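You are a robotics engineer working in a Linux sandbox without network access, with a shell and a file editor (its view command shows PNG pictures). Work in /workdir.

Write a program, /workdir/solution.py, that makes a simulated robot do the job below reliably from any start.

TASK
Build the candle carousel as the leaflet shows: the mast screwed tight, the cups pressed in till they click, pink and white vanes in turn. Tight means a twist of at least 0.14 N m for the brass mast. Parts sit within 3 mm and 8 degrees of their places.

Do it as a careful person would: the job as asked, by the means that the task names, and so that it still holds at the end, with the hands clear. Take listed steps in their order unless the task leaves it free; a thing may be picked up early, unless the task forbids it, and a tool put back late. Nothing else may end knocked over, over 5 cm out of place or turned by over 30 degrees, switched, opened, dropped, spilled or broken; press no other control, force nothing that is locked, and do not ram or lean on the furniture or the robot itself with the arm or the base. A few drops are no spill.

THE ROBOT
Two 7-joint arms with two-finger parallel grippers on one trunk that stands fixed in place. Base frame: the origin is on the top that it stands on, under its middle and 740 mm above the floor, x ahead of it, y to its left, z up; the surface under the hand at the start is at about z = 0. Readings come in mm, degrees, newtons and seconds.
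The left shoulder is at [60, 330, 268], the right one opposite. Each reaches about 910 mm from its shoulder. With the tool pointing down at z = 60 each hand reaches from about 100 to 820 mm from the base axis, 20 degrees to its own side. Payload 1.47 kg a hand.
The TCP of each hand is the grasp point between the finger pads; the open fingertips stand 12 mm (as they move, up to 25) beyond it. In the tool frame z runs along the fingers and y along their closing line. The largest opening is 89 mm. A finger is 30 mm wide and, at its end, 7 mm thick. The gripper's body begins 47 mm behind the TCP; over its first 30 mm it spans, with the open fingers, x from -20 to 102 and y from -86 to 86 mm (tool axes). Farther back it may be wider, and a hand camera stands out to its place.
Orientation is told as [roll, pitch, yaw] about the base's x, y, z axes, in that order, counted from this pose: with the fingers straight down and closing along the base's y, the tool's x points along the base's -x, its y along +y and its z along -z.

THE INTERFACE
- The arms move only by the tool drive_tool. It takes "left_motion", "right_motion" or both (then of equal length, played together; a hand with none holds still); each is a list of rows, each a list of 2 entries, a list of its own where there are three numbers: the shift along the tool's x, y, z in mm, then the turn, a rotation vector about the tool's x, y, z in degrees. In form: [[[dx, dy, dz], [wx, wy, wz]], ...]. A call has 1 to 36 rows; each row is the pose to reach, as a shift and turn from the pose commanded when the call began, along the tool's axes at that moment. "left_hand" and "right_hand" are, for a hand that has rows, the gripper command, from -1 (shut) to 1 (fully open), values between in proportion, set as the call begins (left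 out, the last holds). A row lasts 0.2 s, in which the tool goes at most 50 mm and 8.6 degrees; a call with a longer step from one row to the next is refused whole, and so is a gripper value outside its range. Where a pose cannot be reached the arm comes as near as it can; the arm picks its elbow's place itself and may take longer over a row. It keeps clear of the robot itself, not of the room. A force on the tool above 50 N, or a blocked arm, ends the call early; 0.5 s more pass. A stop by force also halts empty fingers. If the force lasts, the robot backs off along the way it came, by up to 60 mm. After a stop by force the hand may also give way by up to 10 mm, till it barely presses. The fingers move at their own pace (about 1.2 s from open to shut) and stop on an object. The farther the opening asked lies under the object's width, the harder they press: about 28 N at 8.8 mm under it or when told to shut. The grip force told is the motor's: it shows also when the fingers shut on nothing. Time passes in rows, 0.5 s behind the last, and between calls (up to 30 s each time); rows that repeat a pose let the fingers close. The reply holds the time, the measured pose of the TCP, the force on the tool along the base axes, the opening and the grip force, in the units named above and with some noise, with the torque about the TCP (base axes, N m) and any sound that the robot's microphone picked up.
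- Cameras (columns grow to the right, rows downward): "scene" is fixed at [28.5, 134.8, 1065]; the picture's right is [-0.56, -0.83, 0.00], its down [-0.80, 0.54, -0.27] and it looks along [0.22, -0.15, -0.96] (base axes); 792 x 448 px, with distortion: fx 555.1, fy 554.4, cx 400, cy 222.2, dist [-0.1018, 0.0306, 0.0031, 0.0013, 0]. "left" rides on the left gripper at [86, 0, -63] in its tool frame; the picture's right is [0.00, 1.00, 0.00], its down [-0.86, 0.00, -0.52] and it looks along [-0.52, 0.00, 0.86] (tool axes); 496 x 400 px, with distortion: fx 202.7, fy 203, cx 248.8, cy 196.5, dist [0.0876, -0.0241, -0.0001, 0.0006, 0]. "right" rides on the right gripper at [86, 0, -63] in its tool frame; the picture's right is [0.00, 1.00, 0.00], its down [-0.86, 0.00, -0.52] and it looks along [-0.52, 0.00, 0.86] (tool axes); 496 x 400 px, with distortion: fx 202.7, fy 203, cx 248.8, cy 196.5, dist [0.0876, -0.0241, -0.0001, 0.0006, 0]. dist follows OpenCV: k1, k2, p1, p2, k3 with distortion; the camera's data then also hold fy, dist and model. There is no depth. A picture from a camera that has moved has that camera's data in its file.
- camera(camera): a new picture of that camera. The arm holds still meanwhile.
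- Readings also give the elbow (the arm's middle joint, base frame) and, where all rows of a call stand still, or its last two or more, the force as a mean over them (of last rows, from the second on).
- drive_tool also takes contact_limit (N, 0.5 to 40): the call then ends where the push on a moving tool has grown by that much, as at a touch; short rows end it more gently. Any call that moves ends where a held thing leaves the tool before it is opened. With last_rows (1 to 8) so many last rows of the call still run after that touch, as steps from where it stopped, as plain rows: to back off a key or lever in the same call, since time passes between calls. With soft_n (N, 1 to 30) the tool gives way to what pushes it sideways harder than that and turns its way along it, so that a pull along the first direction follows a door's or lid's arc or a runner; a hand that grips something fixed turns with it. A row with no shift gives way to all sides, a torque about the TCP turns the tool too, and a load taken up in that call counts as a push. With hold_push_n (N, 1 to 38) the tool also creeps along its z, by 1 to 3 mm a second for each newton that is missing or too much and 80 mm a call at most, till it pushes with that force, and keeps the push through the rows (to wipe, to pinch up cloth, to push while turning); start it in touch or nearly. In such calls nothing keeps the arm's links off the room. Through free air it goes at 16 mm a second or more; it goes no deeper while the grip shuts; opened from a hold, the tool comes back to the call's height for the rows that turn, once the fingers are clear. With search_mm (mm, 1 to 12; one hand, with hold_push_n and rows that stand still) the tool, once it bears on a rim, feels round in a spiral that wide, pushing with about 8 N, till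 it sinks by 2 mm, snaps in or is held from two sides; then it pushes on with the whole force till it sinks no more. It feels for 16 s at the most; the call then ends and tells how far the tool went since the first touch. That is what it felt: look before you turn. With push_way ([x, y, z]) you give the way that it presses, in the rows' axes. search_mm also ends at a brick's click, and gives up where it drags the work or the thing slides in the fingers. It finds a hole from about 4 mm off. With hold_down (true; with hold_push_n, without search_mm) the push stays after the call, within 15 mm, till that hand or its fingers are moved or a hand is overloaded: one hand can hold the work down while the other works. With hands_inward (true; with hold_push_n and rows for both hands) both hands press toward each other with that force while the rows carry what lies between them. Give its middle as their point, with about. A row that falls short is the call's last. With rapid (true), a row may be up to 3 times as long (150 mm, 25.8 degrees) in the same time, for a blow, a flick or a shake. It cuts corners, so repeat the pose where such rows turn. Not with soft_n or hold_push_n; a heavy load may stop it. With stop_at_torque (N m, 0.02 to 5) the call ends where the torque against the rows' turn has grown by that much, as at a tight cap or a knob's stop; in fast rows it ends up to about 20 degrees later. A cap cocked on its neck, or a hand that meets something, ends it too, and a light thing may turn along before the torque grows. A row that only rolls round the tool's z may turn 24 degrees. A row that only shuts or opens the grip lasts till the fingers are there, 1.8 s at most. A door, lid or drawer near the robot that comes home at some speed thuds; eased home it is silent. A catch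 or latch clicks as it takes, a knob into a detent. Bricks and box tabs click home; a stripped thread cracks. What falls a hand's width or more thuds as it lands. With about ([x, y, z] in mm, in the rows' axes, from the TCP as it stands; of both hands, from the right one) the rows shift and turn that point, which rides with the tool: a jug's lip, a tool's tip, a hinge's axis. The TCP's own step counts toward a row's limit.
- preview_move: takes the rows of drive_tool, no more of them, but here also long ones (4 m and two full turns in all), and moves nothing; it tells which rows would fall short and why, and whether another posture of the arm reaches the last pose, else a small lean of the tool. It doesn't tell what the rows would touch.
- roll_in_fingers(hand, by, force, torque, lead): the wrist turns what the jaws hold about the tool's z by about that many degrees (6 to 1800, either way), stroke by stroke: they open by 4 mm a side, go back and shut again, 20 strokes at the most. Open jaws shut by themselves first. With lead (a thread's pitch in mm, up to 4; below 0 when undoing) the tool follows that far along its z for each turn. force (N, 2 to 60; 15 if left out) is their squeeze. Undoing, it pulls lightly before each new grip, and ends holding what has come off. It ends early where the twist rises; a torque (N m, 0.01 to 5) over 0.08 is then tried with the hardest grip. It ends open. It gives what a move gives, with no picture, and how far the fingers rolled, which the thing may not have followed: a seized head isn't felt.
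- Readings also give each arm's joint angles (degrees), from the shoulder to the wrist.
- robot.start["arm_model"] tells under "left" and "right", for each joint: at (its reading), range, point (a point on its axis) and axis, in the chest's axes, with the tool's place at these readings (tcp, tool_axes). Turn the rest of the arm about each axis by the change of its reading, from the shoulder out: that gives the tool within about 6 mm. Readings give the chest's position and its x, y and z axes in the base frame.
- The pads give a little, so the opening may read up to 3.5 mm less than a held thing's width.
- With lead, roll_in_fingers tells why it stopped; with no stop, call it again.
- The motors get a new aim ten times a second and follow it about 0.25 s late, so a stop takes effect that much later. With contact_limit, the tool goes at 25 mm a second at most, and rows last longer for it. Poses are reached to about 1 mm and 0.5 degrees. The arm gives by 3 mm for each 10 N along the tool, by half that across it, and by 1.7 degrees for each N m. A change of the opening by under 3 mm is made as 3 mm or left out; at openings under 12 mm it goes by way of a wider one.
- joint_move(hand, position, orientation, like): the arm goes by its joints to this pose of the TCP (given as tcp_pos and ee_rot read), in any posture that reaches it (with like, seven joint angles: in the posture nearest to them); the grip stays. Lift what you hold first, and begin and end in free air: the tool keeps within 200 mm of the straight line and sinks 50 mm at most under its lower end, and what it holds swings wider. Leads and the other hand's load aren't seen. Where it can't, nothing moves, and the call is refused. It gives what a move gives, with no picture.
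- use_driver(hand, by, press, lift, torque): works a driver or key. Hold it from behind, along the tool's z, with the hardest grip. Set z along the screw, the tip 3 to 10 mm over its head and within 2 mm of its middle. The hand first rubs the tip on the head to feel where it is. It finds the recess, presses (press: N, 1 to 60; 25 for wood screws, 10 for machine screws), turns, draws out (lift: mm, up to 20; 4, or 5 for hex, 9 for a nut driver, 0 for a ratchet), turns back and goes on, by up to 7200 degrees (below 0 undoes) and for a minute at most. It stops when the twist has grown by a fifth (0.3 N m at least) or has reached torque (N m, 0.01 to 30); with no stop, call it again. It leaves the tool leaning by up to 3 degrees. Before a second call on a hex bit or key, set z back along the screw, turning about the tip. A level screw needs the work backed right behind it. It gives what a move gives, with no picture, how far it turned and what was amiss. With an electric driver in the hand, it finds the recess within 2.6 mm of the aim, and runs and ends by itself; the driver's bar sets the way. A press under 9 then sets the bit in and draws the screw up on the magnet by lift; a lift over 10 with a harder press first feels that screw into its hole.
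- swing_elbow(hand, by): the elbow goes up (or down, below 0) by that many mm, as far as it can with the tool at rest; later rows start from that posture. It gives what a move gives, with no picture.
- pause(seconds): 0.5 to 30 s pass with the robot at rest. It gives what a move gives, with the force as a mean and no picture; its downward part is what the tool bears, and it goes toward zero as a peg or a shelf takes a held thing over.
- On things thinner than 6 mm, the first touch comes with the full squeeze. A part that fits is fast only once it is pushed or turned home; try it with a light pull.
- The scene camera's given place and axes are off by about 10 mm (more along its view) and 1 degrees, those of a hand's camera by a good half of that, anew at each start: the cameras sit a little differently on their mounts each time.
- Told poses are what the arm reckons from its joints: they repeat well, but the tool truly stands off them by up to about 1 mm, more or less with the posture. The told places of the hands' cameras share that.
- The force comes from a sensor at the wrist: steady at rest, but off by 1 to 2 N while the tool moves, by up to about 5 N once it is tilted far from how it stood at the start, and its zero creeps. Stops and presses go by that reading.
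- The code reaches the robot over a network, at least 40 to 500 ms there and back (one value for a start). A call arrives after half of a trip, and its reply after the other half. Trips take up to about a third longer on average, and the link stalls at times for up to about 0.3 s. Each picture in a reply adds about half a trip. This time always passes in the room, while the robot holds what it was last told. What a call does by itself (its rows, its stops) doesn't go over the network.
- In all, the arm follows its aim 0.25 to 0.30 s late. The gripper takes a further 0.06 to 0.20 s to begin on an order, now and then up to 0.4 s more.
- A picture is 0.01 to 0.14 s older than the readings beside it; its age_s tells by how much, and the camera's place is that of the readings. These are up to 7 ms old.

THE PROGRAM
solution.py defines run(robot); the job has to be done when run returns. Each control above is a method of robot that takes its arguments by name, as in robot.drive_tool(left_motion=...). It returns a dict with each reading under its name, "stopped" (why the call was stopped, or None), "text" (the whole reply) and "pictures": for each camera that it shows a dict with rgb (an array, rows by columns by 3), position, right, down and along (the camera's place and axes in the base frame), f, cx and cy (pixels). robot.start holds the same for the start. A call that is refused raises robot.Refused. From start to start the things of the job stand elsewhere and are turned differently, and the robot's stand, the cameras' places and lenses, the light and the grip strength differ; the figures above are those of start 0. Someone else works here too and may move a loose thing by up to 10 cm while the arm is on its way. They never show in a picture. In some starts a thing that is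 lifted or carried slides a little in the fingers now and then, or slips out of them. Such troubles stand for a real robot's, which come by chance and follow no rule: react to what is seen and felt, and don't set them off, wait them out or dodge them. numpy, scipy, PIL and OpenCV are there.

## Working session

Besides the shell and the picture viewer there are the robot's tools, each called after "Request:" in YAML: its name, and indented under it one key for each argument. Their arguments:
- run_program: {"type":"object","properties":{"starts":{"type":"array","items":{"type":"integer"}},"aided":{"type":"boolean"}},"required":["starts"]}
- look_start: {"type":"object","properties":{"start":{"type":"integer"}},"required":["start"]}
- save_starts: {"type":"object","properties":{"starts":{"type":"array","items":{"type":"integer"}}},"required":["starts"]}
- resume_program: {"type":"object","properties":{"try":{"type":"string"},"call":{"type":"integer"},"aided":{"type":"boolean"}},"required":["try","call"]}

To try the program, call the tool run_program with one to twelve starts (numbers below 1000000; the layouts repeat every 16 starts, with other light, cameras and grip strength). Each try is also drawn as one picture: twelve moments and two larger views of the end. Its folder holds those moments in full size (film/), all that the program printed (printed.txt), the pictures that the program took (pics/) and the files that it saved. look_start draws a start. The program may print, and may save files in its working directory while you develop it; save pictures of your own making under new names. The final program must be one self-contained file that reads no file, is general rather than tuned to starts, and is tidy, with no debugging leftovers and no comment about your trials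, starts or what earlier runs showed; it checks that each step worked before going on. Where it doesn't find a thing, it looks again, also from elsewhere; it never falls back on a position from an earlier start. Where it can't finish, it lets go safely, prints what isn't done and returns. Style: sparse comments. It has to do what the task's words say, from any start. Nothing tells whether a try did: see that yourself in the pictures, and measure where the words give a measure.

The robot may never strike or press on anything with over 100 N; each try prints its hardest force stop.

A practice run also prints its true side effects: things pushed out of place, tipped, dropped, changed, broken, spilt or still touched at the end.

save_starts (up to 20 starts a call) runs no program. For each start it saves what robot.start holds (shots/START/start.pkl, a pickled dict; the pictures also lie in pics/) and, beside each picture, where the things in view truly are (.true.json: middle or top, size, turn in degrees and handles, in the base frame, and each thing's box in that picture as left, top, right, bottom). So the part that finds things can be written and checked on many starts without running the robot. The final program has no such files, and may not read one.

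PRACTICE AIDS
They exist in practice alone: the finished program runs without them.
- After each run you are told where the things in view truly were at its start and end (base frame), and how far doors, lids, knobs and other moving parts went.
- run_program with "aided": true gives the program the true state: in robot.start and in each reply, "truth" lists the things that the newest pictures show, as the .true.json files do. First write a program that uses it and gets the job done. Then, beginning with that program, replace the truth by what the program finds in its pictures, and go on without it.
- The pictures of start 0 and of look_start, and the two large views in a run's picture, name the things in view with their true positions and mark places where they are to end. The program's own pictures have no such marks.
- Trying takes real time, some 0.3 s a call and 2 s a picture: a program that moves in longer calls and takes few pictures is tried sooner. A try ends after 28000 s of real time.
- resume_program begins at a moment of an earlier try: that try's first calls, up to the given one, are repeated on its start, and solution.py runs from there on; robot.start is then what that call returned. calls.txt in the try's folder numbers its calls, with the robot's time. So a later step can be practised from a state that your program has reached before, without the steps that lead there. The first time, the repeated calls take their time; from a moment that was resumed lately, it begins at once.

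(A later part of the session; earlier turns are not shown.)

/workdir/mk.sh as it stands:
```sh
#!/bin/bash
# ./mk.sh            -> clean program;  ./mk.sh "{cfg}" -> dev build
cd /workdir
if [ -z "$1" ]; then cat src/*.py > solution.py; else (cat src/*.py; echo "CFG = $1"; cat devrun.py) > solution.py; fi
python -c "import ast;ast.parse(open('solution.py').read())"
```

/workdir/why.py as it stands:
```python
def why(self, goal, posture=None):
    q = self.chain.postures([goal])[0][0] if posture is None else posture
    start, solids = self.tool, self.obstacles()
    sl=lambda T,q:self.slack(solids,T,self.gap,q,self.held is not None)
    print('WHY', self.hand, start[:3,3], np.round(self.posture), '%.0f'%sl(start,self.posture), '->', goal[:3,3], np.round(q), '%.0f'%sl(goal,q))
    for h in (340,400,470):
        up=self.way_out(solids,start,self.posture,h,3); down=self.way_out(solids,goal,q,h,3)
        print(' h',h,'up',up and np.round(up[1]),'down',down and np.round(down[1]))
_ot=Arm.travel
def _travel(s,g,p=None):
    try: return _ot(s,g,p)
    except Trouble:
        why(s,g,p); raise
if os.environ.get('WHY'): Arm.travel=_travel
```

```bash
cd /workdir && cat src/50_arm.py
```

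```text
# ---------------------------------------------------------------- moving

OPEN = 88.8
STILL = [[0, 0, 0], [0, 0, 0]]
LINK_RADII = (58, 58, 58, 64, 54, 52, 52, 52, 62, 46, 44, 46, 42, 40, 54, 52)
SHYNESS = 65  # how far the robot keeps one arm from the other
HEIGHTS = (0, 140, 200, 270, 340, 400, 470, 540)
Choice = collections.namedtuple("Choice", "cost tool grasp goal arm posture", defaults=(None,) * 4)


class Trouble(Exception):
    """A step did not work out."""


class Refusal(Trouble):
    """The robot did not take an order."""


class Link:
    """The robot, its newest readings, and whether a click has been heard."""

    def __init__(self, robot):
        self.robot, self.now, self.clicked = robot, robot.start, False

    def call(self, name, **options):
        try:
            reply = getattr(self.robot, name)(**options)
        except self.robot.Refused as refusal:
            raise Refusal(f"{name} was refused: {refusal}") from refusal
        if "left_tcp_pos" in reply:
            self.now = reply
        self.clicked |= "snap" in reply.get("text", "")
        return reply


class Arm:
    """One arm: its camera, its load, and its ways round the things in the room."""

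    def __init__(self, link, room, hand):
        self.link, self.room, self.hand = link, room, hand
        self.side = 1 if hand == "left" else -1
        self.chain, self.eye = Chain(link.now, hand), Eye()
        foot = pose(self.chain.shoulder * [1, 1, 0])
        plinth = [ring(66, z, (x, 0), 48) for x in (-28, 17) for z in (0, 65)] + [ring(64, 112)]
        self.column = Solid(Shape([Piece(np.concatenate(plinth)), turned([(62, 110), (82, 180), (82, 330)])]), foot)
        self.girth = Solid(Shape([turned([(84, 0), (84, 95)]), turned([(82, 90), (130, 170), (130, 330)])]), foot)
        self.aim, self.opening, self.partner, self.parked = self.tool, OPEN, None, False
        self.held, self.grasp, self.grip, self.barred = None, None, None, []
        view = View(link.now["pictures"][hand], self.eye, self.tool, self.gap)
        fit([], [view], reaches=(30, 30, 15, 8, 4, 2), eyes=[self.eye])
        self.mount = inv(self.tool) @ view.camera
        self.body = hand_body(self.mount)
        self.cloud = functools.lru_cache(maxsize=None)(self.make_cloud)
        self.berth = pose([330, self.side * 650, 420], tool_down(self.side * 190))
        self.home = self.chain.postures([pose([390, self.side * 230, 420], tool_down(180))])[0][0]
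        self.resting = self.solids(self.berth, OPEN, self.chain.postures([self.berth])[0][0], SHYNESS)

    @property
    def tool(self):
        return tcp_of(self.link.now, self.hand)

    @property
    def posture(self):
        return np.array(self.link.now[self.hand + "_joint angles"], float)

    @property
    def gap(self):
        return self.link.now[self.hand + "_finger_gap"]

    @property
    def push(self):
        """The upward force on the tool."""
        return self.link.now[self.hand + "_wrist_force"][2]

    @property
    def meant(self):
        """The pose last aimed at, unless the tool has left it."""
        distance, angle = apart(self.aim, self.tool)
        return self.aim if distance < 3 and angle < 2 else self.tool

    @property
    def commanded(self):
        """An estimate of the pose from which the robot counts the next rows."""
        return blend(self.meant, self.tool, 0.5)

    def look(self):
        return View(self.link.call("camera", camera=self.hand)["pictures"][self.hand], self.eye, self.tool, self.gap)

    # ---- keeping clear

    def make_cloud(self, gap):
        """Points on the hand, and how much room each needs."""
        parts = [shape.points for shape in fingers(gap) + (self.body,)]
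        return np.concatenate(parts), np.repeat([1.0, 3.0, 5.0], [len(p) for p in parts])

    def joints(self, q):
        """Centres of the balls that stand for the links; the forearm and the elbow bow out to one side."""
        T, places, axes = (a[0] for a in self.chain.forward(q))
        forearm = axes[4] * np.dot(axes[4], places[3] - places[4])
        spine = ([places[0] + s * (places[2] - places[0]) for s in (0.4, 0.7, 1)] + [places[3]]
                 + [places[4] + s * forearm for s in (0.9, 0.67, 0.45, 0.22, 0)] + [apply(T, [0, 0, z]) for z in (-230, -275)])
        bow = [places[4] + s * forearm + self.side * out * axes[5] for s, out in ((0, 64), (0.17, 72), (0.33, 48))]
        return np.array(spine + bow + [p + self.side * 62 * axes[3] for p in (places[3], places[4] + 0.8 * forearm)])

    def hand_solids(self, T, gap):
        return [Solid(shape, T) for shape in fingers(round(gap)) + (self.body,)]

    def solids(self, T, gap, q, extra=0):
        links = [Solid(ball(r + extra), pose(c)) for r, c in zip(LINK_RADII, self.joints(q))]
        return self.hand_solids(T, gap) + [self.girth] + links

    def obstacles(self, skip=(), partner=None):
        other = self.partner
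        things = [t for t in self.room.things if t is not self.held and t not in skip]
        if partner is None:
            partner = other.solids(other.tool, other.gap, other.posture, SHYNESS * other.parked)
        return things + self.room.trunk + partner

    def scenery(self, skip=()):
        """What is in the way once the other arm is parked."""
        return self.obstacles(skip, self.partner.resting)

    def slack(self, solids, T, gap, q=None, laden=False):
        """The least room that the hand, the links and the load have to spare."""
        pts, need = self.cloud(round(gap))
        spare = [self.room.clearance(solids + [self.column], apply(T, pts), 20) - need]
        spare += [np.dot(apart(T, barred), [1, 1.5]) - 10 for barred in self.barred]
        if laden:
            spare.append(self.room.clearance(solids, apply(T @ inv(self.grip), self.held.shape.points), 16))
        if q is not None:
            spare.append(self.link_slack(solids, q))
        return min(s.min() for s in spare)

    def link_slack(self, solids, q):
        return (self.room.clearance(solids, self.joints(q), 88) - LINK_RADII).min()

    def least_slack(self, solids, poses, gap):
        least = math.inf
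        for T in poses:
            least = min(least, self.slack(solids, T, gap))
            if least < -3:
                break
        return least

    def roomy(self, T, gaps):
        """That pose, or the first one over it, where the hand has room at all these openings."""
        solids, poses = self.obstacles(), (shifted(T, h * EZ) for h in (0, 30, 60, 100, 160))
        return next((P for P in poses if all(self.slack(solids, P, gap) > 6 for gap in gaps)), self.berth)

    def passable(self, solids, poses, postures, margin, ends=(0, -1)):
        """Whether a way keeps a fair margin, apart from near these ends."""
        def spare(k):
            return self.slack(solids, poses[k], self.gap, postures[k], self.held is not None)
        steps = np.diff(np.array(poses), axis=0)
        run = np.cumsum(np.append(0, np.linalg.norm(steps[:, :3] * [80, 80, 80, 1], axis=(1, 2))))
        need = np.min([np.full(len(run), margin)] + [spare(k) + 0.05 * np.abs(run - run[k]) for k in ends], 0) - 1.5
        return all(spare(k) > need[k] for k in np.argsort(np.arange(len(poses)) % 4, kind="stable"))

    def reachable(self, choices, solids, *exits):
        """The choices that the arm reaches and can leave again by each exit, the cheapest first."""
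        def crowding(T):
            return 5 * ramp(norm((T[:3, 3] - self.partner.chain.shoulder)[:2]), 300, 130)
        found = [c._replace(cost=c.cost + crowding(c.tool) + self.chain.strain(q)[0], arm=self, posture=q)
                 for c, postures in zip(choices, self.chain.postures([c.tool for c in choices])) for q in postures[:2]]
        for leave in exits:
            if found:
                before = np.array([c.posture for c in found])
                after, ok = self.chain.refine(np.array([leave(c.tool) for c in found]), before, steps=12)
                ok &= (np.abs(after - before).max(1) < 50) & (np.minimum(self.chain.margin(before), self.chain.margin(after)) > 5)
                found = sorted(itertools.compress(found, ok), key=lambda c: c.cost)
        return (c for c in found if self.link_slack(solids, c.posture) > 4)

    # ---- driving

    def act(self, name, **options):
        """Makes a call and checks that the load is still in the fingers."""
        self.parked = False
        reply = self.link.call(name, **options)
        if self.held is not None:
            self.held.T = self.tool @ inv(self.grip)
            if 0.9 < self.gap < 0.6 * self.grasp.width - 0.2:
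                self.grasp = copy.copy(self.grasp).rough(self.gap)
                raise Trouble(f"the {self.held.kind} has slid in the fingers")
            if self.gap < 0.6 * self.grasp.width - 0.2:
                lost, self.held = self.held, None
                self.room.things.remove(lost)
                self.room.stale = True
                raise Trouble(f"the {lost.kind} left the fingers")
        return reply

    def drive(self, rows, gap=None, **options):
        if gap is not None:
            options[self.hand + "_hand"] = float(np.clip(2 * gap / OPEN - 1, -1, 1))
        return self.act("drive_tool", **{self.hand + "_motion": rows}, **options)

    def move(self, goal, step=35, again=True, **options):
        """Goes there in a straight line; tells whether a touch ended the move."""
        poses = line(self.commanded, goal, step, min(7, step))
        for first in range(0, len(poses), 35):
            part, origin = poses[first:first + 35], self.commanded
            rows = [inv(origin) @ T for T in part + part[-1:]]
            self.aim = part[-1]
            stopped = self.drive([[T[:3, 3].tolist(), rotvec(T[:3, :3]).tolist()] for T in rows], **options)["stopped"]
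            if stopped:
                self.aim = self.tool
                if "contact_limit" in options and "as was asked" in stopped:
                    return True
                raise Trouble(f"the {self.hand} arm was stopped: {stopped}")
        if np.dot(apart(self.tool, goal), [1, 1.5]) < 6:
            return False
        if not again or apart(self.tool, goal)[0] > 15:
            self.barred.append(line(self.tool, goal, 8, 5)[0])
            raise Trouble(f"the {self.hand} arm fell short")
        self.aim = self.tool
        return self.move(goal, step, False, **options)

    def shift(self, d, step=35, **options):
        return self.move(shifted(self.meant, d), step, **options)

    def set_gap(self, gap):
        self.opening = gap
        if abs(gap - self.gap) > 2.5:
            self.drive([STILL] * 2, gap)

    def ready(self, gap):
        """Sets the opening of the empty hand, higher up if the fingers would brush something here."""
        if abs(gap - self.gap) > 2.5:
            sweep = [gap] + [g for g in range(0, 89, 11) if min(gap, self.gap) < g < max(gap, self.gap)]
            spot = self.roomy(self.tool, sweep)
            if apart(spot, self.tool)[0] > 3:
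                self.travel(spot)
        self.set_gap(gap)

    def press(self, force, rows=6, **options):
        self.drive([STILL] * rows, hold_push_n=force, push_way=(-self.tool[2, :3]).tolist(), **options)
        self.aim = self.tool

    def ease(self):
        """Takes the push off the tool."""
        for _ in range(3):
            if self.push > 5:
                self.drive([[(0.3 * self.push * self.tool[2, :3]).tolist(), [0, 0, 0]]] * 3)
        self.aim = self.tool

    def swing(self, posture):
        """Goes there by the joints, in short legs that keep to the arc."""
        span = np.abs(posture - self.posture).max()
        self.aim = self.chain.forward(posture)[0][0]
        angles = Rotation.from_matrix(self.aim[:3, :3] @ DOWN).as_euler("xyz", degrees=True)
        if span < 55:
            try:
                self.act("joint_move", hand=self.hand, position=self.aim[:3, 3].tolist(), orientation=angles.tolist(),
                         like=posture.tolist())
                return
            except Refusal:
                if span < 20:
                    raise
        for leg in np.linspace(self.posture, posture, max(int(span / 45) + 2, 3))[1:]:
            self.swing(leg)

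    def trace(self, corners, q):
        """Poses and postures along straight lines, or None where the arm cannot follow."""
        poses = corners[:1] + [T for a, b in zip(corners, corners[1:]) for T in line(a, b, 14, 5)]
        postures = self.chain.follow(q, poses)
        if postures is not None and self.chain.margin(postures).min() > min(self.chain.margin(q), 6) - 1:
            return poses, postures
        return None

    def climb(self, T, height):
        """The corners of a way up from that pose that ends within easy reach."""
        out = (T[:3, 3] - 200 * T[:3, 2] - self.chain.shoulder) * [1, 1, 0]
        pull = (np.clip(norm(out), 230, 560) - norm(out)) * unit(out) * (height > 200)
        if norm(pull) < 10:
            return [T, raised(T, height)]
        return [T, raised(T, min(height, 170)), shifted(raised(T, height), pull)]

    def way_out(self, solids, T, q, height=340, margin=6):
        """Corners and last posture of a free way up, with a step aside if need be."""
        start = bearing([400, self.side * 150, 0] - T[:3, 3])
        asides = [size * heading(start + turn) + lift * EZ
                  for size, lift in ((45, 30), (100, 110)) for turn in (0, 60, -60, 120, -120, 180)]
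        for aside in [np.zeros(3)] + asides:
            corners = [T] + self.climb(shifted(T, aside), height)
            way = self.trace(corners, q)
            if way and self.passable(solids, *way, margin, [0]):
                return corners, way[1][-1]
        return None

    def can_leave(self, T, q):
        return self.way_out(self.scenery(), T, q) is not None

    def leads_on(self, solids, T, q, choice):
        """Whether the links get from there to the chosen pose."""
        way = choice and self.trace([T, choice.tool], q)
        return not choice or way and min(self.link_slack(solids, q) for q in way[1]) > 2

    def travel(self, goal, choice=None, again=True):
        """Goes there through free air (straight, over the top, or else by the joints), ready to go on to the choice."""
        postures = [choice.posture] if choice else self.chain.postures([goal])[0][:1]
        solids, lowest = self.obstacles(), min(self.tool[2, 3], goal[2, 3], 365)
        heights = [h for h in HEIGHTS if not 0 < h < lowest + 15]
        for q, (margin, leeway), height in itertools.product(postures, ((9, 28), (3, 45)), heights):
            rise, fall = self.climb(self.tool, height), self.climb(goal, height)
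            halfway = self.chain.forward((self.posture + q) / 2)[0][0]
            halfway[:3, 3] = (rise[-1] + fall[-1])[:3, 3] / 2
            corners = rise + [halfway] * int(abs(q - self.posture)[6] > 100) + fall[::-1]
            way = self.trace(corners, self.posture)
            spare = min(*self.chain.margin(np.array([self.posture, q])), 24) - 6
            near = way and np.abs(way[1][-1] - q).max() < leeway and self.chain.margin(way[1]).min() > spare
            if near and self.leads_on(solids, goal, way[1][-1], choice) and self.passable(solids, *way, margin):
                return self.glide(corners)
            ups = (self.way_out(solids, self.tool, self.posture, h, margin) for h in (height, 260, 190))
            up = height > 330 and next(filter(None, ups), ([], self.posture))
            down = up and self.way_out(solids, goal, q, height, margin)
            stops = down and self.detour(solids, up[1], down[1], margin)
            if stops:
                self.glide(up[0])
                with contextlib.suppress(Refusal):
                    for stop in stops:
                        self.swing(stop)
                    return self.glide(down[0][::-1])
        if again and abs(self.posture[2]) > 40:
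            self.act("swing_elbow", hand=self.hand, by=150)
            return self.travel(goal, choice, False)
        raise Trouble(f"the {self.hand} arm finds no free way")

    def detour(self, solids, first, last, margin):
        """Postures that lead from the first to the last, by way of open space if need be."""
        ways = [[last]]
        for k in (6, 4):
            before, after = np.append(self.home[:k], first[k:]), np.append(self.home[:k], last[k:])
            ways += [[after, last], [before, last], [before, after, last]]
        for stray in np.random.default_rng(1).normal(size=(12, 7)) * [25, 12, 10, 20, 25, 25, 25]:
            ways.append([np.clip((self.home + last) / 2 + stray, self.chain.low + 10, self.chain.high - 10), last])
        for stops in ways:
            arc = np.concatenate([np.linspace(a, b, 24) for a, b in zip([first] + stops, stops)])
            swept = list(self.chain.forward(arc)[0])
            if all(self.passable(solids, [shifted(T, -sag * EZ) for T in swept], arc, margin) for sag in (0, 40)):
                return stops
        return None

    def glide(self, corners):
        for corner in corners:
            if np.dot(apart(self.tool, corner), [1, 1.5]) > 2.5:
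                self.move(corner, 40 if self.held is None else 30)

    def steer(self, goal, way, steps=2):
        """Comes in along that way in short steps, each of which takes out half of the error; tells of a touch."""
        return any(self.move(shifted(goal, -2.2 * k * way), 12, contact_limit=5) for k in range(steps, -1, -1))

    def withdraw(self, distance, step):
        self.move(backed(self.meant, distance), step)

    def get_clear(self):
        """Draws empty fingers back, or lifts the load, till there is room around them."""
        def spare(d):
            return self.slack(solids, shifted(self.tool, d), self.gap, laden=self.held is not None)
        solids = self.obstacles()
        for _ in range(6):
            now = spare(0 * EZ)
            if now > 11:
                break
            if self.held is None:
                self.set_gap(max(self.gap, self.opening))
            ways = [EZ if self.held else -self.tool[:3, 2], EZ] + [unit(heading(a) + 0.2 * EZ) for a in range(0, 360, 45)]
            way = next((w for w in ways if min(spare(s * w) for s in (10, 20, 30)) > min(now - 3, 0)), ways[0])
            self.shift(30 * way, 5, contact_limit=8)

    def park(self):
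        if not self.parked:
            self.travel(self.berth)
            self.parked = True

    # ---- looking

    def lookouts(self, turn):
        """Tool poses for pictures of this arm's half of the table; each turn gives others."""
        lanes = np.array([630, 420, 210] if self.side > 0 else [-420, -210, 0]) + (0, -90, 70)[turn % 3]
        for x, yaw, ys in ((480, 180, lanes), (250, 70, lanes[::-1])):
            for y in ys:
                R = tool_down(self.side * (yaw + (0, 50, 25)[turn % 3]) + (y - self.side * 330) / 8, 15)
                yield pose([x, y, 360] - R @ self.mount[:3, 3], R)

    def inspect(self, point, count=2, distance=190):
        """Pictures of that place from a few sides."""
        self.partner.park()
        solids, views, taken = self.obstacles(), [], []
        choices = []
        for far, pitch, yaw in itertools.product((0, 55, 130), (0, -22), range(0, 360, 30)):
            T = pose(point, tool_down(yaw, pitch)) @ pose(-self.mount[:3, 3] - (distance + far) * self.mount[:3, 2])
            if self.slack(solids, T, self.gap, laden=self.held is not None) > 10:
                choices.append(Choice(far / 25 - pitch / 11, T))
        choices = list(self.reachable(choices, solids, lambda T: shifted(T, 60 * EZ)))
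        for _ in range(count + 3):
            choices = [c for c in choices if all(apart(c.tool, T)[1] > 55 for T in taken)]
            if choices and len(views) < count:
                choice = min(choices, key=lambda c: c.cost + np.abs(c.posture - self.posture).max() / 60)
                taken.append(choice.tool)
                if self.can_leave(choice.tool, choice.posture):
                    with contextlib.suppress(Trouble):
                        self.travel(choice.tool, choice)
                        views.append(self.look())
        return views
```

```bash
cd /workdir && ./mk.sh "{}" && (time timeout 560 python mock.py 058_start101,058_start104,058_start108,058_start109,058_start110,058_start112) 2>&1 | cut -c1-420 | tail -20
```

```text
058_start101 5s sw8 mas:L8/t0/c1 TROUBLE the mast does not go in [mount>pu>put>insert]
058_start104 5s sw6 mas:L8/t0/c1 TROUBLE the mast does not go in [mount>pu>put>insert]
058_start108 5s sw2 mas:L8/t0/c1 TROUBLE the mast does not go in [mount>pu>put>insert]
058_start109 5s sw5 mas:L8/t0/c1 TROUBLE the mast does not go in [mount>pu>put>insert]
058_start110 6s sw8 mas:R8/t0/c1 TROUBLE the mast does not go in [mount>pu>put>insert]
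058_start112 5s sw5 mas:L8/t0/c1 TROUBLE the mast does not go in [mount>pu>put>insert]

real	0m33.011s
user	0m32.854s
sys	0m0.120s
```

```bash
cd /workdir && cat src/70_build.py
```

```text
# ---------------------------------------------------------------- building

OFFSETS = np.stack(np.meshgrid(*[np.arange(-6, 6.1, 0.25)] * 2, [0.0], indexing="ij"), -1)[:, :, 0]
PATIENCE = 7
ORDER = ("mast", "deck", "cup", "candle", "hub")
THREAD = 1150  # the mast turns by more than this on its way down


def in_place(kind, off):
    """Whether a part that is this far off its seat counts as seated."""
    turn = apart(off, pose())[1] if kind in VANES else angle_between(off[:3, 2], EZ)
    return norm(off[:2, 3]) < 4 and abs(off[2, 3]) < (4 if kind in ("deck", "hub") else 6) and turn < 12


class Builder:
    """Works through the leaflet; after a setback it looks afresh and goes on from what it sees."""

    def __init__(self, robot):
        self.link, self.room = Link(robot), Room()
        self.arms = [Arm(self.link, self.room, hand) for hand in HANDS]
        self.arms[0].partner, self.arms[1].partner = self.arms[::-1]
        self.surveys, self.rolled, self.shun, self.strokes, self.latest = 0, 0, [], [], None
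        self.tight = self.reviewed = False

    # ---- knowing where things are

    def only(self, kind):
        things = self.room.of_kind(kind)
        if not things:
            self.room.stale = True
            raise Trouble(f"the {kind} is not found")
        return things[0]

    def nearest_arm(self, point):
        return min(self.arms, key=lambda arm: abs(norm((point - arm.chain.shoulder)[:2]) - 330))

    def survey(self):
        """Looks over the whole table and finds all that is not yet mounted."""
        room, views = self.room, []
        for arm in self.arms:
            arm.partner.park()
            arm.ready(OPEN)
            for T in arm.lookouts(self.surveys):
                with contextlib.suppress(Trouble):
                    arm.travel(arm.roomy(T, [OPEN]))
                    views.append(arm.look())
        if not self.surveys:
            self.calibrate(views)
        room.things = [t for t in room.things if t.host or t.kind == "base"]
        self.follow(views, 2000)
        if self.surveys and room.of_kind("base"):
            self.adopt(views)
        doubtful = []
        for kind, count in COUNTS.items():
            missing = count - len(room.of_kind(kind))
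            found = find(kind, views, room.things, missing) if missing else []
            sure = [t for t in found[:missing] if t.quality > SURE + 0.08]
            room.things += sure
            doubtful += found[len(sure):][:3 * (missing - len(sure))]
        self.surveys += 1
        posts = [np.zeros(3)] + [arm.chain.shoulder for arm in self.arms]
        room.map_clutter(views, posts)
        for guess in doubtful:
            if len(room.of_kind(guess.kind)) < COUNTS[guess.kind] and not guess.shape.flat:
                close = self.nearest_arm(guess.centre).inspect(guess.centre, 3)
                thing = seek(guess.kind, close or views, guess.centre, room.things)
                if thing.quality > SURE and not any(thing.clashes(t) for t in room.things):
                    room.things.append(thing)
                    room.map_clutter(views, posts)
        room.stale = False

    def calibrate(self, views):
        """Finds how the cameras sit on the hands, from the base and the trays."""
        things = []
        for kind in FLAT:
            things += find(kind, views, things, 1)[:1]
        for reaches in ((9, 6, 4, 3), (4, 3, 2)):
            fit(things, views, STANDING, reaches=reaches, eyes=[arm.eye for arm in self.arms])
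            things = [t for t in things if t.quality > SURE]

    def adopt(self, views):
        """Counts a part as mounted if it is seen in a seat that was taken to be free; only its click tells of a cup."""
        for kind in ("mast", "deck", "candle", "hub") + VANES:
            for host, seat in self.seats(kind) if kind in ORDER or self.mounted("hub") else ():
                turns = range(0, SHAPES[kind].period % 360 or 1, 15)
                tries = [Thing(kind, host.T @ seat @ pose(R=rot(EZ, turn))) for turn in turns]
                thing = max(tries, key=lambda t: self.sighting(t, views))
                if self.sighting(thing, views) > SURE - 0.08:
                    thing.host, thing.seat = host, inv(host.T) @ thing.T
                    self.room.things.append(thing)

    def refit(self, thing, views):
        seen = Thing(thing.kind, thing.T)
        settle(seen, best_views(views, thing.centre), [t for t in self.room.things if t is not thing])
        return seen

    def sighting(self, thing, views):
        """How well a part is seen where it is taken to sit; 0 if it is seen off that place."""
        seen = self.refit(thing, views)
        return seen.quality * in_place(thing.kind, inv(thing.T) @ seen.T)

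    def presence(self, thing, views):
        """Above 0 if a part shows in its seat, below 0 if the seat shows without it."""
        votes = [evidence(thing, [view], self.room.things) for view in views] + [0]
        return 1 if max(votes) > 0.35 or self.sighting(thing, views) > 0.25 else min(votes) + max(votes)

    def track(self, thing, views, within=0):
        """Finds a thing again, with all that it carries; tells whether it was found."""
        others, carried = [t for t in self.room.things if t is not thing], self.room.carried_by(thing)
        close, period = best_views(views, thing.centre) or views, thing.shape.period or 360
        marked = thing.kind in ("base", "hub") and sum(t.kind == "cup" for t in carried) < COUNTS["cup"]
        if thing.kind == "hub" and thing.host:
            tries = rotor_fits(thing, carried, [view.behind([t for t in others if t not in carried], thing) for view in close])
        else:
            fifths = (0, -1, 1, -2, 2) if marked else (0,)
            tries = [Thing(thing.kind, thing.T @ pose(R=rot(EZ, k * period / 5))) for k in fifths]
            for trial in tries:
                settle(trial, close, others, (9, 5, 3, 2), STANDING if thing.host else FREE)
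        best = max(tries, key=lambda t: t.quality + 0.02 * (t is tries[0]))
        if best.quality < SURE + 0.1 * (not thing.shape.flat) and within:
            found = find(thing.kind, views, [t for t in others if t.host is None], 1, thing.centre, within)
            best = max([best] + found, key=lambda t: t.quality)
        if best.quality < SURE - 0.1:
            return False
        close, moved = best_views(views, best.centre, 3), norm(best.centre - thing.centre) > 4
        if thing.kind == "base" and not marked and (within or moved):
            period = 5
        turns = sorted((best.T @ pose(R=rot(EZ, turn)) for turn in range(0, 360, period)), key=lambda T: apart(T, thing.T)[1])

        def doubt(T):
            parts = [Thing(t.kind, T @ inv(thing.T) @ t.T) for t in carried]
            around = parts + [t for t in others if t not in carried]
            shown = sum(evidence(t, close, around) for t in parts if t.kind not in ("mast", "deck", "hub"))
            return min(apart(T, thing.T)[1], 30) / (200 if moved else 50) - shown
        if thing.kind == "base" and not moved:
            turns = [T for T in turns if apart(T, thing.T)[1] < 46]
        self.room.move(thing, min(turns, key=doubt) if len(turns) > 1 else turns[0])
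        thing.quality = best.quality
        return True

    def follow(self, views, within):
        """Finds the base again, and the hub that turns freely on it."""
        for thing in self.room.of_kind("base") + [t for t in self.room.of_kind("hub") if t.host]:
            if views:
                self.track(thing, views, within * (thing.host is None))

    def study_grip(self, arm, view, way=-EZ):
        """Sees how far the load has slid along that way between the pads."""
        thing, closing = arm.held, arm.tool[:3, 1]
        axes = frame(way - closing * np.dot(closing, way) + 0.01 * arm.tool[:3, 2], closing)
        slide, swivel = (FIXED, 0.3, 4, FIXED, FIXED, FIXED), (1, 0.3, 3, FIXED, 5, FIXED)
        best = max(0.2, support(thing.in_hand(), [view]) - 0.03)
        stay, as_taken = [np.zeros(3)], (arm.tool @ inv(arm.grasp.T) - thing.T)[:3, 3]
        slid = [s * axes[:, 2] for s in (-6, 6, 12, 18, 24, 30)] + [as_taken]
        for starts, loose in ((stay, slide), (slid, slide), (stay * (thing.kind not in ("cup", "candle")), swivel)):
            trials = [thing.in_hand(start) for start in starts]
            for trial in trials:
                fit([trial], [view], loose, axes, reaches=(7, 4, 2.5, 2))
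            for trial in sorted(trials, key=lambda t: t.quality)[-1:]:
                if trial.quality > best:
                    thing.T, best = trial.T, trial.quality
            best = max(0.35, support(thing.in_hand(), [view]) + 0.12)
        arm.grip = inv(thing.T) @ arm.tool

    # ---- where things belong

    def seats(self, kind):
        """The free seats for a part of this kind: the thing that has each, and the pose in its frame."""
        host = self.only("hub" if kind in VANES else "base")
        if kind in VANES:
            seats = [(host, pose(SLOT_RADIUS * heading(a) + HUB_FACE * EZ, rot(EZ, a))) for a in range(0, 360, 60)]
            for vane in self.room.carried_by(host):
                seats = [(h, s) for h, s in seats if round(apart(s, vane.seat)[1] / 60) % 2 == (vane.kind != kind)]
        elif kind == "candle":
            seats = [(cup, pose(CUP_FLOOR * EZ)) for cup in self.room.of_kind("cup") if cup.host]
        elif kind == "cup":
            seats = [(host, pose(HOLE_RADIUS * heading(a) + (BASE_TOP - CUP_STEM) * EZ)) for a in (0, 90, 180, 270)]
        else:
            seats = [(host, pose(EZ * (BASE_TOP + {"mast": 0, "deck": BOSS_TOP, "hub": MAST_TOP - HUB_BORE}[kind])))]
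        return [(h, s) for h, s in seats if not any(t.host is h and apart(s, t.seat)[0] < 5 for t in self.room.of_kind(kind))]

    def plan(self, thing):
        seats = self.seats(thing.kind)
        turns = [0] if thing.kind in VANES else range(0, 360, 15 if len(seats) == 1 else 30)
        return Plan(self.arms, thing, [levelled(h.T @ s) @ pose(R=rot(EZ, turn)) for h, s in seats for turn in turns])

    def on_top(self, thing):
        """Whether it can be lifted without another loose part."""
        others = [t for t in self.room.loose(*ROUND, *VANES) if t is not thing]
        pts = apply(thing.T, thing.shape.points)
        return all(clearance(others, pts + h * EZ, 5).min() > 0 for h in (6, 9, 12, 16, 20, 25, 30))

    # ---- taking

    def fetch(self, kinds):
        """Picks up a part of one of these kinds: the colours in turn, and first what the rotor would come to cover."""
        middle = self.only("base").centre
        things = self.room.loose(*[k for k in kinds if self.mounted(k) < COUNTS[k]])
        things.sort(key=lambda t: (not self.on_top(t), t.kind == self.latest, norm((t.centre - middle)[:2])))
        for thing, slides in [(t, 0) for t in things] + [(t, 3) for t in things]:
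            pick, views = self.prepare(thing, slides)
            if pick:
                self.shun.append((pick.arm, pick.grasp.family))
                self.take(thing, pick, views)
                return pick.arm
        self.room.stale = True
        raise Trouble(f"no {kinds[0]} is found where it can be taken")

    def prepare(self, thing, slides):
        """Chooses a grasp from close views; a thing that offers none is slid into the open so many times at most."""
        def choose():
            plan = self.plan(thing)
            return plan.best_pick(self.shun) or slides and (plan.best_pinch(self.shun) or plan.best_slide(self.strokes[-4:]))
        choice = choose()
        if choice:
            views = self.close_views(choice.arm, thing)
            self.confirm(thing, views, 25)
            for slid in range(slides + 1):
                choice = choose()
                if choice and choice.grasp:
                    return choice, views
                if not choice or slid == slides:
                    break
                views = self.slide(thing, choice)
        self.strokes = self.strokes[-4:][not choice:]
        return None, []

    def close_views(self, arm, thing):
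        arm.ready(OPEN)
        return arm.inspect(thing.centre) or arm.partner.inspect(thing.centre)

    def slide(self, thing, choice):
        arm = choice.arm
        arm.partner.park()
        arm.ready(0)
        self.strokes.append(choice.goal)
        arm.travel(backed(shifted(choice.tool, 6 * EZ), 50), choice)
        self.room.stale = True
        if arm.move(shifted(choice.tool, 6 * EZ), 5, contact_limit=4) or not arm.shift(-20 * EZ, 1.5, contact_limit=2):
            raise Trouble(f"the fingertips did not touch down by the {thing.kind}")
        way = arm.tool[:3, :3].T @ choice.goal
        arm.drive([STILL] * 4 + [[(way * k / 25).tolist(), [0, 0, 0]] for k in range(1, 26)],
                  hold_push_n=2, push_way=(-arm.tool[2, :3]).tolist(), contact_limit=8)
        arm.shift(6 * EZ, 3)
        arm.withdraw(50, 10)
        thing.T = shifted(thing.T, choice.goal / 2)
        views = self.close_views(arm, thing)
        if not (views and self.track(thing, views, 90)):
            raise Trouble(f"the {thing.kind} is not found after sliding it")
        self.room.stale = False
        return views

    def confirm(self, thing, views, within=0):
        before = thing.centre
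        if not (views and self.track(thing, views, within)) or norm(thing.centre - before) > 12:
            self.room.stale = True
            raise Trouble(f"the {thing.kind} is not where it was")

    def take(self, thing, pick, views):
        arm, grasp = pick.arm, pick.grasp
        arm.partner.park()
        arm.ready(grasp.opening)
        arm.travel(backed(pick.tool, 60), pick)
        view = arm.look()
        self.confirm(thing, [view] + views)
        if misfit(thing, [view.behind(self.room.things, thing)]) > 0.6:
            self.room.stale = True
            raise Trouble(f"the {thing.kind} has been moved")
        goal = thing.T @ grasp.T
        self.room.stale = True
        arm.steer(backed(goal, 30), goal[:3, 2])
        if arm.move(goal, 5, contact_limit=4) and apart(arm.tool, goal)[0] > 3:
            raise Trouble(f"the fingers met something beside the {thing.kind}")
        self.close(arm, thing, grasp)
        if pick.goal.any():
            arm.shift(pick.goal + 2 * EZ, 3, contact_limit=6)
        arm.shift(25 * EZ, 5)
        arm.shift(45 * EZ, 15)
        self.room.stale = False
        self.study_grip(arm, arm.look())

    def close(self, arm, thing, grasp):
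        """Shuts the fingers; the pads square the thing up and centre it."""
        arm.drive([STILL] * 3, 0)
        if not grasp.width - min(3.5, 0.6 * grasp.width) < arm.gap < grasp.span + 3:
            raise Trouble(f"the fingers did not close on the {thing.kind}")
        off = inv(thing.T @ grasp.T) @ arm.tool
        arm.held, arm.grasp = thing, grasp
        arm.grip = grasp.T @ pose(off[:3, 3] * [1, 0, 1], rot(EY, rotvec(off[:3, :3])[1]))
        thing.T = arm.tool @ inv(arm.grip)
< truncated lines 293-298 >
...       giver.travel(give.tool, give)
        self.study_grip(giver, giver.look())
        taker.set_gap(second.opening)
        taker.travel(backed(thing.T @ second.T, 110), take)
        taker.move(backed(thing.T @ second.T, 50), 20)
        seen = thing.in_hand()
        fit([seen], [giver.look(), taker.look()], reaches=(8, 5, 3, 2))
        if seen.quality > 0.3 and apart(seen.T, thing.T)[0] < 8:
            thing.T, giver.grip = seen.T, inv(seen.T) @ giver.tool
        goal = thing.T @ second.T
        taker.steer(backed(goal, 25), goal[:3, 2])
        if taker.move(goal, 5, contact_limit=4) and apart(taker.tool, goal)[0] > 3:
            raise Trouble("the hands touched")
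        self.close(taker, thing, second)
        giver.held = None
        giver.set_gap(giver.grasp.opening)
        giver.withdraw(40, 8)
        giver.withdraw(70, 25)
        view = taker.look()
        self.study_grip(taker, view, -view.camera[:3, 1])
        giver.park()
        return taker

    # ---- putting

    def put(self, arm, choice):
        thing, fitting = arm.held, FITTINGS[arm.held.kind]
        host, seat = min(self.seats(thing.kind), key=lambda pair: apart(pair[0].T @ pair[1], choice.goal)[0])
        seat = seat @ pose(R=rot(EZ, bearing(choice.goal[:3, 0]) - bearing((host.T @ seat)[:3, 0])))
        arm.partner.park()
        arm.travel(shifted(choice.tool, (fitting.entry + 45) * EZ), choice)
        self.link.clicked = False
        self.insert(arm, host, seat)
        self.drive_home(arm)
        arm.held = None
        thing.T, thing.host, thing.seat = host.T @ seat, host, seat
        arm.set_gap(arm.grasp.width + fitting.release)
        if thing.kind == "mast" and arm.grasp.width == 8:
            arm.steer(shifted(thing.T @ arm.grasp.T, 4 * EZ), np.zeros(3))
            self.run_down(arm)
        arm.withdraw(20, 5)
        arm.withdraw(30, 15)
        if thing.kind != "cup":
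            self.check(arm, thing)

    def insert(self, arm, host, seat):
        """Tries the likeliest spot for the hole; each miss rules that spot out."""
        thing, fitting = arm.held, FITTINGS[arm.held.kind]
        tip, spread = thing.shape.low[2] * EZ, OFFSETS ** 2 @ [1, 2.5 if thing.kind in VANES else 1, 0]
        prior = np.exp(-spread / 1.6) + 0.05 * np.exp(-spread / 10)
        odds, views, way, unloaded = prior, [], -EZ, arm.push
        for attempt in range(-1, 6):
            views.append(arm.look())
            self.study_grip(arm, views[-1], way)
            self.locate(arm, host, views)
            goal = levelled(host.T @ seat)
            spot = OFFSETS.reshape(-1, 3)[ndimage.gaussian_filter(odds, 2.5 * fitting.play).argmax()]
            if attempt < 0:
                arm.move(goal @ pose((fitting.entry + 20) * EZ) @ arm.grip, 12, contact_limit=5)
                continue
            touched = arm.steer(goal @ pose(spot + (fitting.entry + 4) * EZ) @ arm.grip, -EZ, 4)
            if not touched and self.sink(arm, goal[2, 3], thing.kind in VANES or attempt > 0):
                return
            miss = apply(inv(goal) @ thing.T, tip) - OFFSETS
            odds = odds * (1 - 0.92 * np.exp(-((miss[..., :2] / fitting.play) ** 4).sum(2)))
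            early, way = thing.T[2, 3] - goal[2, 3] - fitting.entry, -EZ
            if early > 2.5 or thing.kind in VANES and -fitting.left < early < -2.5:
                thing.T, odds, way = shifted(thing.T, -early * EZ), prior, np.cross(EZ, arm.tool[:3, 1])
                arm.grip = inv(thing.T) @ arm.tool
            low = arm.tool
            arm.shift((goal[2, 3] + fitting.entry + 18 - thing.T[2, 3]) * EZ, 4)
            if arm.push < unloaded - 2:  # it was in after all, and lifts the base
                arm.move(low, 2, contact_limit=5)
                return
            views.clear()
        self.recover(let_go=True)
        raise Trouble(f"the {thing.kind} does not go in")

    def sink(self, arm, level, feel):
        """Lowers the load till it touches, and may feel round on the rim; tells whether it went in."""
        thing, fitting = arm.held, FITTINGS[arm.held.kind]
        for _ in range(8):
            left = thing.T[2, 3] - level
            if 35 < left < fitting.entry - 20:
                arm.shift((20 - left) * EZ, 5, contact_limit=6)
            elif arm.shift(-min(left + 7, 36) * EZ, 1.5, contact_limit=3):
                left = thing.T[2, 3] - level
                if left < fitting.left:
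                    return True
                on_rim = feel and -(2.5 if thing.kind in VANES else 5) < left - fitting.entry < 2.5
                arm.press(fitting.coax, 4, **{"search_mm": 3} if on_rim else {})
                if thing.T[2, 3] - level > left - 2.5:
                    break
            elif left < 29:
                break
        return False

    def drive_home(self, arm):
        kind = arm.held.kind
        push = FITTINGS[kind].push
        if push:
            arm.press(push)
            if kind == "cup" and not self.link.clicked:
                arm.press(push + 9, 8)
            arm.ease()
            if kind == "cup" and not self.link.clicked:
                raise Trouble("the cup does not click")

    def locate(self, arm, host, views):
        """Finds the thing that has the seat in these views; else looks for it from higher up and breaks off."""
        before = host.T
        if self.track(host, views) and np.dot(apart(before, host.T), [1, 0.4]) < 10:
            return
        arm.get_clear()
        self.follow(arm.inspect(self.only("base").centre, 3, 380), 170)
        raise Trouble("the carousel is not where it was")

    def check(self, arm, thing):
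        """Looks whether a part is in its seat, in doubt from more sides; gives the views."""
        arm.ready(max(arm.gap, 30))
        for count, distance, within, need in ((2, 190, 0, 0.5), (4, 240, 170, -0.3)):
            views = arm.inspect(thing.centre, count, distance)
            self.follow(views, within)
            if self.presence(thing, views) > need:
                return views
        for part in [thing] + self.room.carried_by(thing):
            part.host = None
        self.room.stale = True
        raise Trouble(f"the {thing.kind} is not seen in its place")

    def review(self):
        """A last look at all the parts that only rest in their seats."""
        base = self.only("base")
        arm = self.nearest_arm(base.centre)
        views = arm.inspect(base.centre + 100 * EZ, 3, 260)
        self.follow(views, 170)
        for thing in self.room.of_kind("hub", "candle", *VANES):
            if self.presence(thing, views) < -0.3:
                self.check(arm, thing)
        self.reviewed = True

    def lay_down(self, arm):
        """Sets the load on a free spot of the mat; a round part is stood up if it can be."""
        thing, room = arm.held, self.room
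        arm.partner.park()
        solids, cells = arm.obstacles(), GRID[::8, ::8][room.mat[::8, ::8]]
        free = np.minimum(clearance(solids, cells, 64), room.SPREADS[(room.tops[tuple(cell_of(cells).T)][:, 1:] == 0).sum(1)])
        posts = np.minimum(clearance(room.trunk + [a.column for a in self.arms], cells, 150), 150)
        spots = cells[np.argsort(np.linalg.norm(cells - [330, 0, 0], axis=1) - 8 * free - 4 * posts)[:6]]
        turns = [tool_down(0, pitch) @ arm.grip[:3, :3].T for pitch in (0, -25, 25, -45)] + [np.eye(3)] * (thing.kind in ROUND)
        choices = []
        for spot, R, yaw in itertools.product(spots, turns, range(0, 360, 45)):
            T = pose(spot, rot(EZ, yaw) @ R) @ pose(-thing.shape.centre)
            T = shifted(T, -apply(T, thing.shape.points)[:, 2].min() * EZ)
            if arm.slack(solids, T @ arm.grip, arm.grasp.opening) > 0:
                fall = 0 if thing.kind in ROUND and T[2, 2] > 0.999 else apply(T, thing.shape.centre)[2]
                choices.append(Choice(fall / 3 + norm(spot - spots[0]) / 100, T @ arm.grip))
        for choice in itertools.islice(arm.reachable(choices, solids, lambda T: shifted(T, 100 * EZ)), 0, 12, 3):
            with contextlib.suppress(Trouble):
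                arm.travel(shifted(choice.tool, 50 * EZ), choice)
                break
        else:
            raise Trouble(f"there is no room to lay the {thing.kind} down")
        self.set_down(arm)

    def set_down(self, arm):
        """Lowers the load onto what lies under it, and lets go."""
        if arm.held:
            arm.shift(-(apply(arm.held.T, arm.held.shape.points)[:, 2].min() + 4) * EZ, 3, contact_limit=3)
        arm.held, self.room.stale = None, True
        arm.set_gap(arm.grasp.opening + 6)
        arm.withdraw(60, 10)

    # ---- the mast

    def run_down(self, arm):
        """Spins the mast down its thread with the fingertips."""
        for _ in range(7):
            reply = arm.act("roll_in_fingers", hand=arm.hand, by=1800, force=16, torque=0.05, lead=1.0)
            arm.aim, rolled = arm.tool, abs(reply["fingers rolled"])
            self.rolled += rolled
            if reply["stopped"] and (self.rolled > THREAD or rolled < 20):
                break

    def reach_mast(self, grips, opening):
        """Brings a hand round the mounted mast in one of these grips."""
        mast, choices = self.only("mast"), []
        for arm in self.arms:
            solids, found = arm.scenery(), []
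            for grip in grips:
                T, turned_on = mast.T @ grip, mast.T @ pose(R=rot(EZ, -30)) @ grip
                slack = arm.least_slack(solids, [T, turned_on, backed(T, 30), backed(T, 60), backed(turned_on, 60)], opening)
                if slack > 0:
                    found.append(Choice(max(6 - slack, 0), T, goal=inv(pose(mast.T[:3, 3])) @ T))
            choices += itertools.islice(arm.reachable(found, solids, lambda T: backed(T, 90)), 1)
        if not choices:
            raise Trouble("no hand gets at the mast")
        choice = min(choices, key=lambda c: c.cost)
        arm = choice.arm
        arm.partner.park()
        arm.ready(opening)
        arm.travel(backed(choice.tool, 75), choice)
        self.locate(arm, mast.host, [arm.look()])
        goal = pose(mast.T[:3, 3]) @ choice.goal
        arm.steer(backed(goal, 50), goal[:3, 2])
        if arm.move(goal, 5, contact_limit=5):
            raise Trouble("the fingers met the mast")
        return arm, goal

    def twist(self):
        """Takes the mast by its wide foot and turns it; tells whether the twist is there."""
        centre = np.array([-2.0, 0, 13])
        turns = [tool_down(yaw, -38) for yaw in range(0, 360, 15)]
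        arm, goal = self.reach_mast([pose(25 * EZ - R @ centre, R) for R in turns], 40)
        for _ in range(6):
            arm.move(goal, 5, contact_limit=5)
            arm.drive([STILL] * 3, 0)
            if abs(arm.gap - 24) > 3:
                raise Trouble("the fingers did not close on the foot of the mast")
            down = -arm.tool[2, :3]
            arm.press(10)
            reply = arm.drive([[[0, 0, 0], (down * a).tolist()] for a in range(1, 31)], hold_push_n=10, push_way=down.tolist(),
                              about=centre.tolist(), stop_at_torque=0.22)
            arm.ease()
            arm.set_gap(40)
            tight = "torque grew" in (reply["stopped"] or "")
            if tight:
                break
        arm.withdraw(75, 15)
        return arm, tight

    def tighten(self):
        mast = self.only("mast")
        if self.rolled < THREAD:
            arm, _ = self.reach_mast([g.T for g in grasps("mast") if g.width == 8], 24)
            self.run_down(arm)
            arm.withdraw(60, 10)
        arm, tight = self.twist()
        self.rolled = 0
        if not tight:
            raise Trouble("the mast is not tight yet")
        if self.refit(mast, self.check(arm, mast)).T[2, 3] > mast.T[2, 3] + 2.4:
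            raise Trouble("the mast is not down on the base")
        self.tight = True

    # ---- the whole job

    def mount(self, *kinds):
        arm = next((a for a in self.arms if a.held), None) or self.fetch(kinds)
        for _ in range(3 * (arm.grasp.span == arm.grasp.width)):
            plan = self.plan(arm.held)
            choice = arm.grasp.final and plan.put(arm, arm.grip, arm.grasp.width, -2.5)
            if choice:
                self.put(arm, choice)
                self.shun, self.strokes, self.latest = [], [], plan.thing.kind
                return
            present = copy.copy(arm.grasp)
            present.T, present.final = arm.grip, False
            second = plan.onward(arm, present)[1]
            if second is None:
                break
            arm = self.pass_over(arm, plan, second)
        kind = arm.held.kind
        self.lay_down(arm)
        raise Trouble(f"the {kind} has to be taken afresh")

    def mounted(self, kind):
        return sum(t.host is not None for t in self.room.of_kind(kind))

    def steps_left(self):
        """The leaflet's steps that are still to do, in their order."""
        steps = [(f"mount a {kind}", functools.partial(self.mount, kind))
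                 for kind in ORDER for _ in range(COUNTS[kind] - self.mounted(kind))]
        if not self.tight:
            steps.insert(1 - self.mounted("mast"), ("tighten the mast", self.tighten))
        steps += [(f"mount a {kind}", functools.partial(self.mount, *VANES))
                  for kind in VANES for _ in range(COUNTS[kind] - self.mounted(kind))]
        return steps + [("look the carousel over", self.review)] * (not self.reviewed)

    def step(self):
        if self.room.stale and not any(arm.held for arm in self.arms):
            self.survey()
        if self.steps_left():
            self.steps_left()[0][1]()

    def recover(self, let_go):
        """Gets the hands away from the work, and lays a load down if told to."""
        for arm in sorted(self.arms, key=lambda arm: arm.held is not None):
            with contextlib.suppress(Trouble):
                arm.get_clear()
                if arm.held and let_go:
                    self.lay_down(arm)
        self.room.stale |= let_go

    def rise(self):
        for arm in self.arms:
            arm.move(raised(arm.tool, 380))

    def build(self):
        self.rise()
        setbacks = collections.Counter()
        while self.steps_left() and max(setbacks.values(), default=0) < PATIENCE:
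            stage = len(self.steps_left())
            try:
                self.step()
            except Trouble as trouble:
                print(f"Setback: {trouble}.")
                setbacks[stage] += 1
                self.recover(let_go=setbacks[stage] % 3 == 0)
        self.recover(let_go=True)
        for arm in self.arms:
            with contextlib.suppress(Trouble):
                if arm.held:
                    self.set_down(arm)
                arm.park()
        left = [name for name, _ in self.steps_left()]
        print("Not done: " + ", ".join(left) + "." if left else "The carousel is built.")


def run(robot):
    Builder(robot).build()
```

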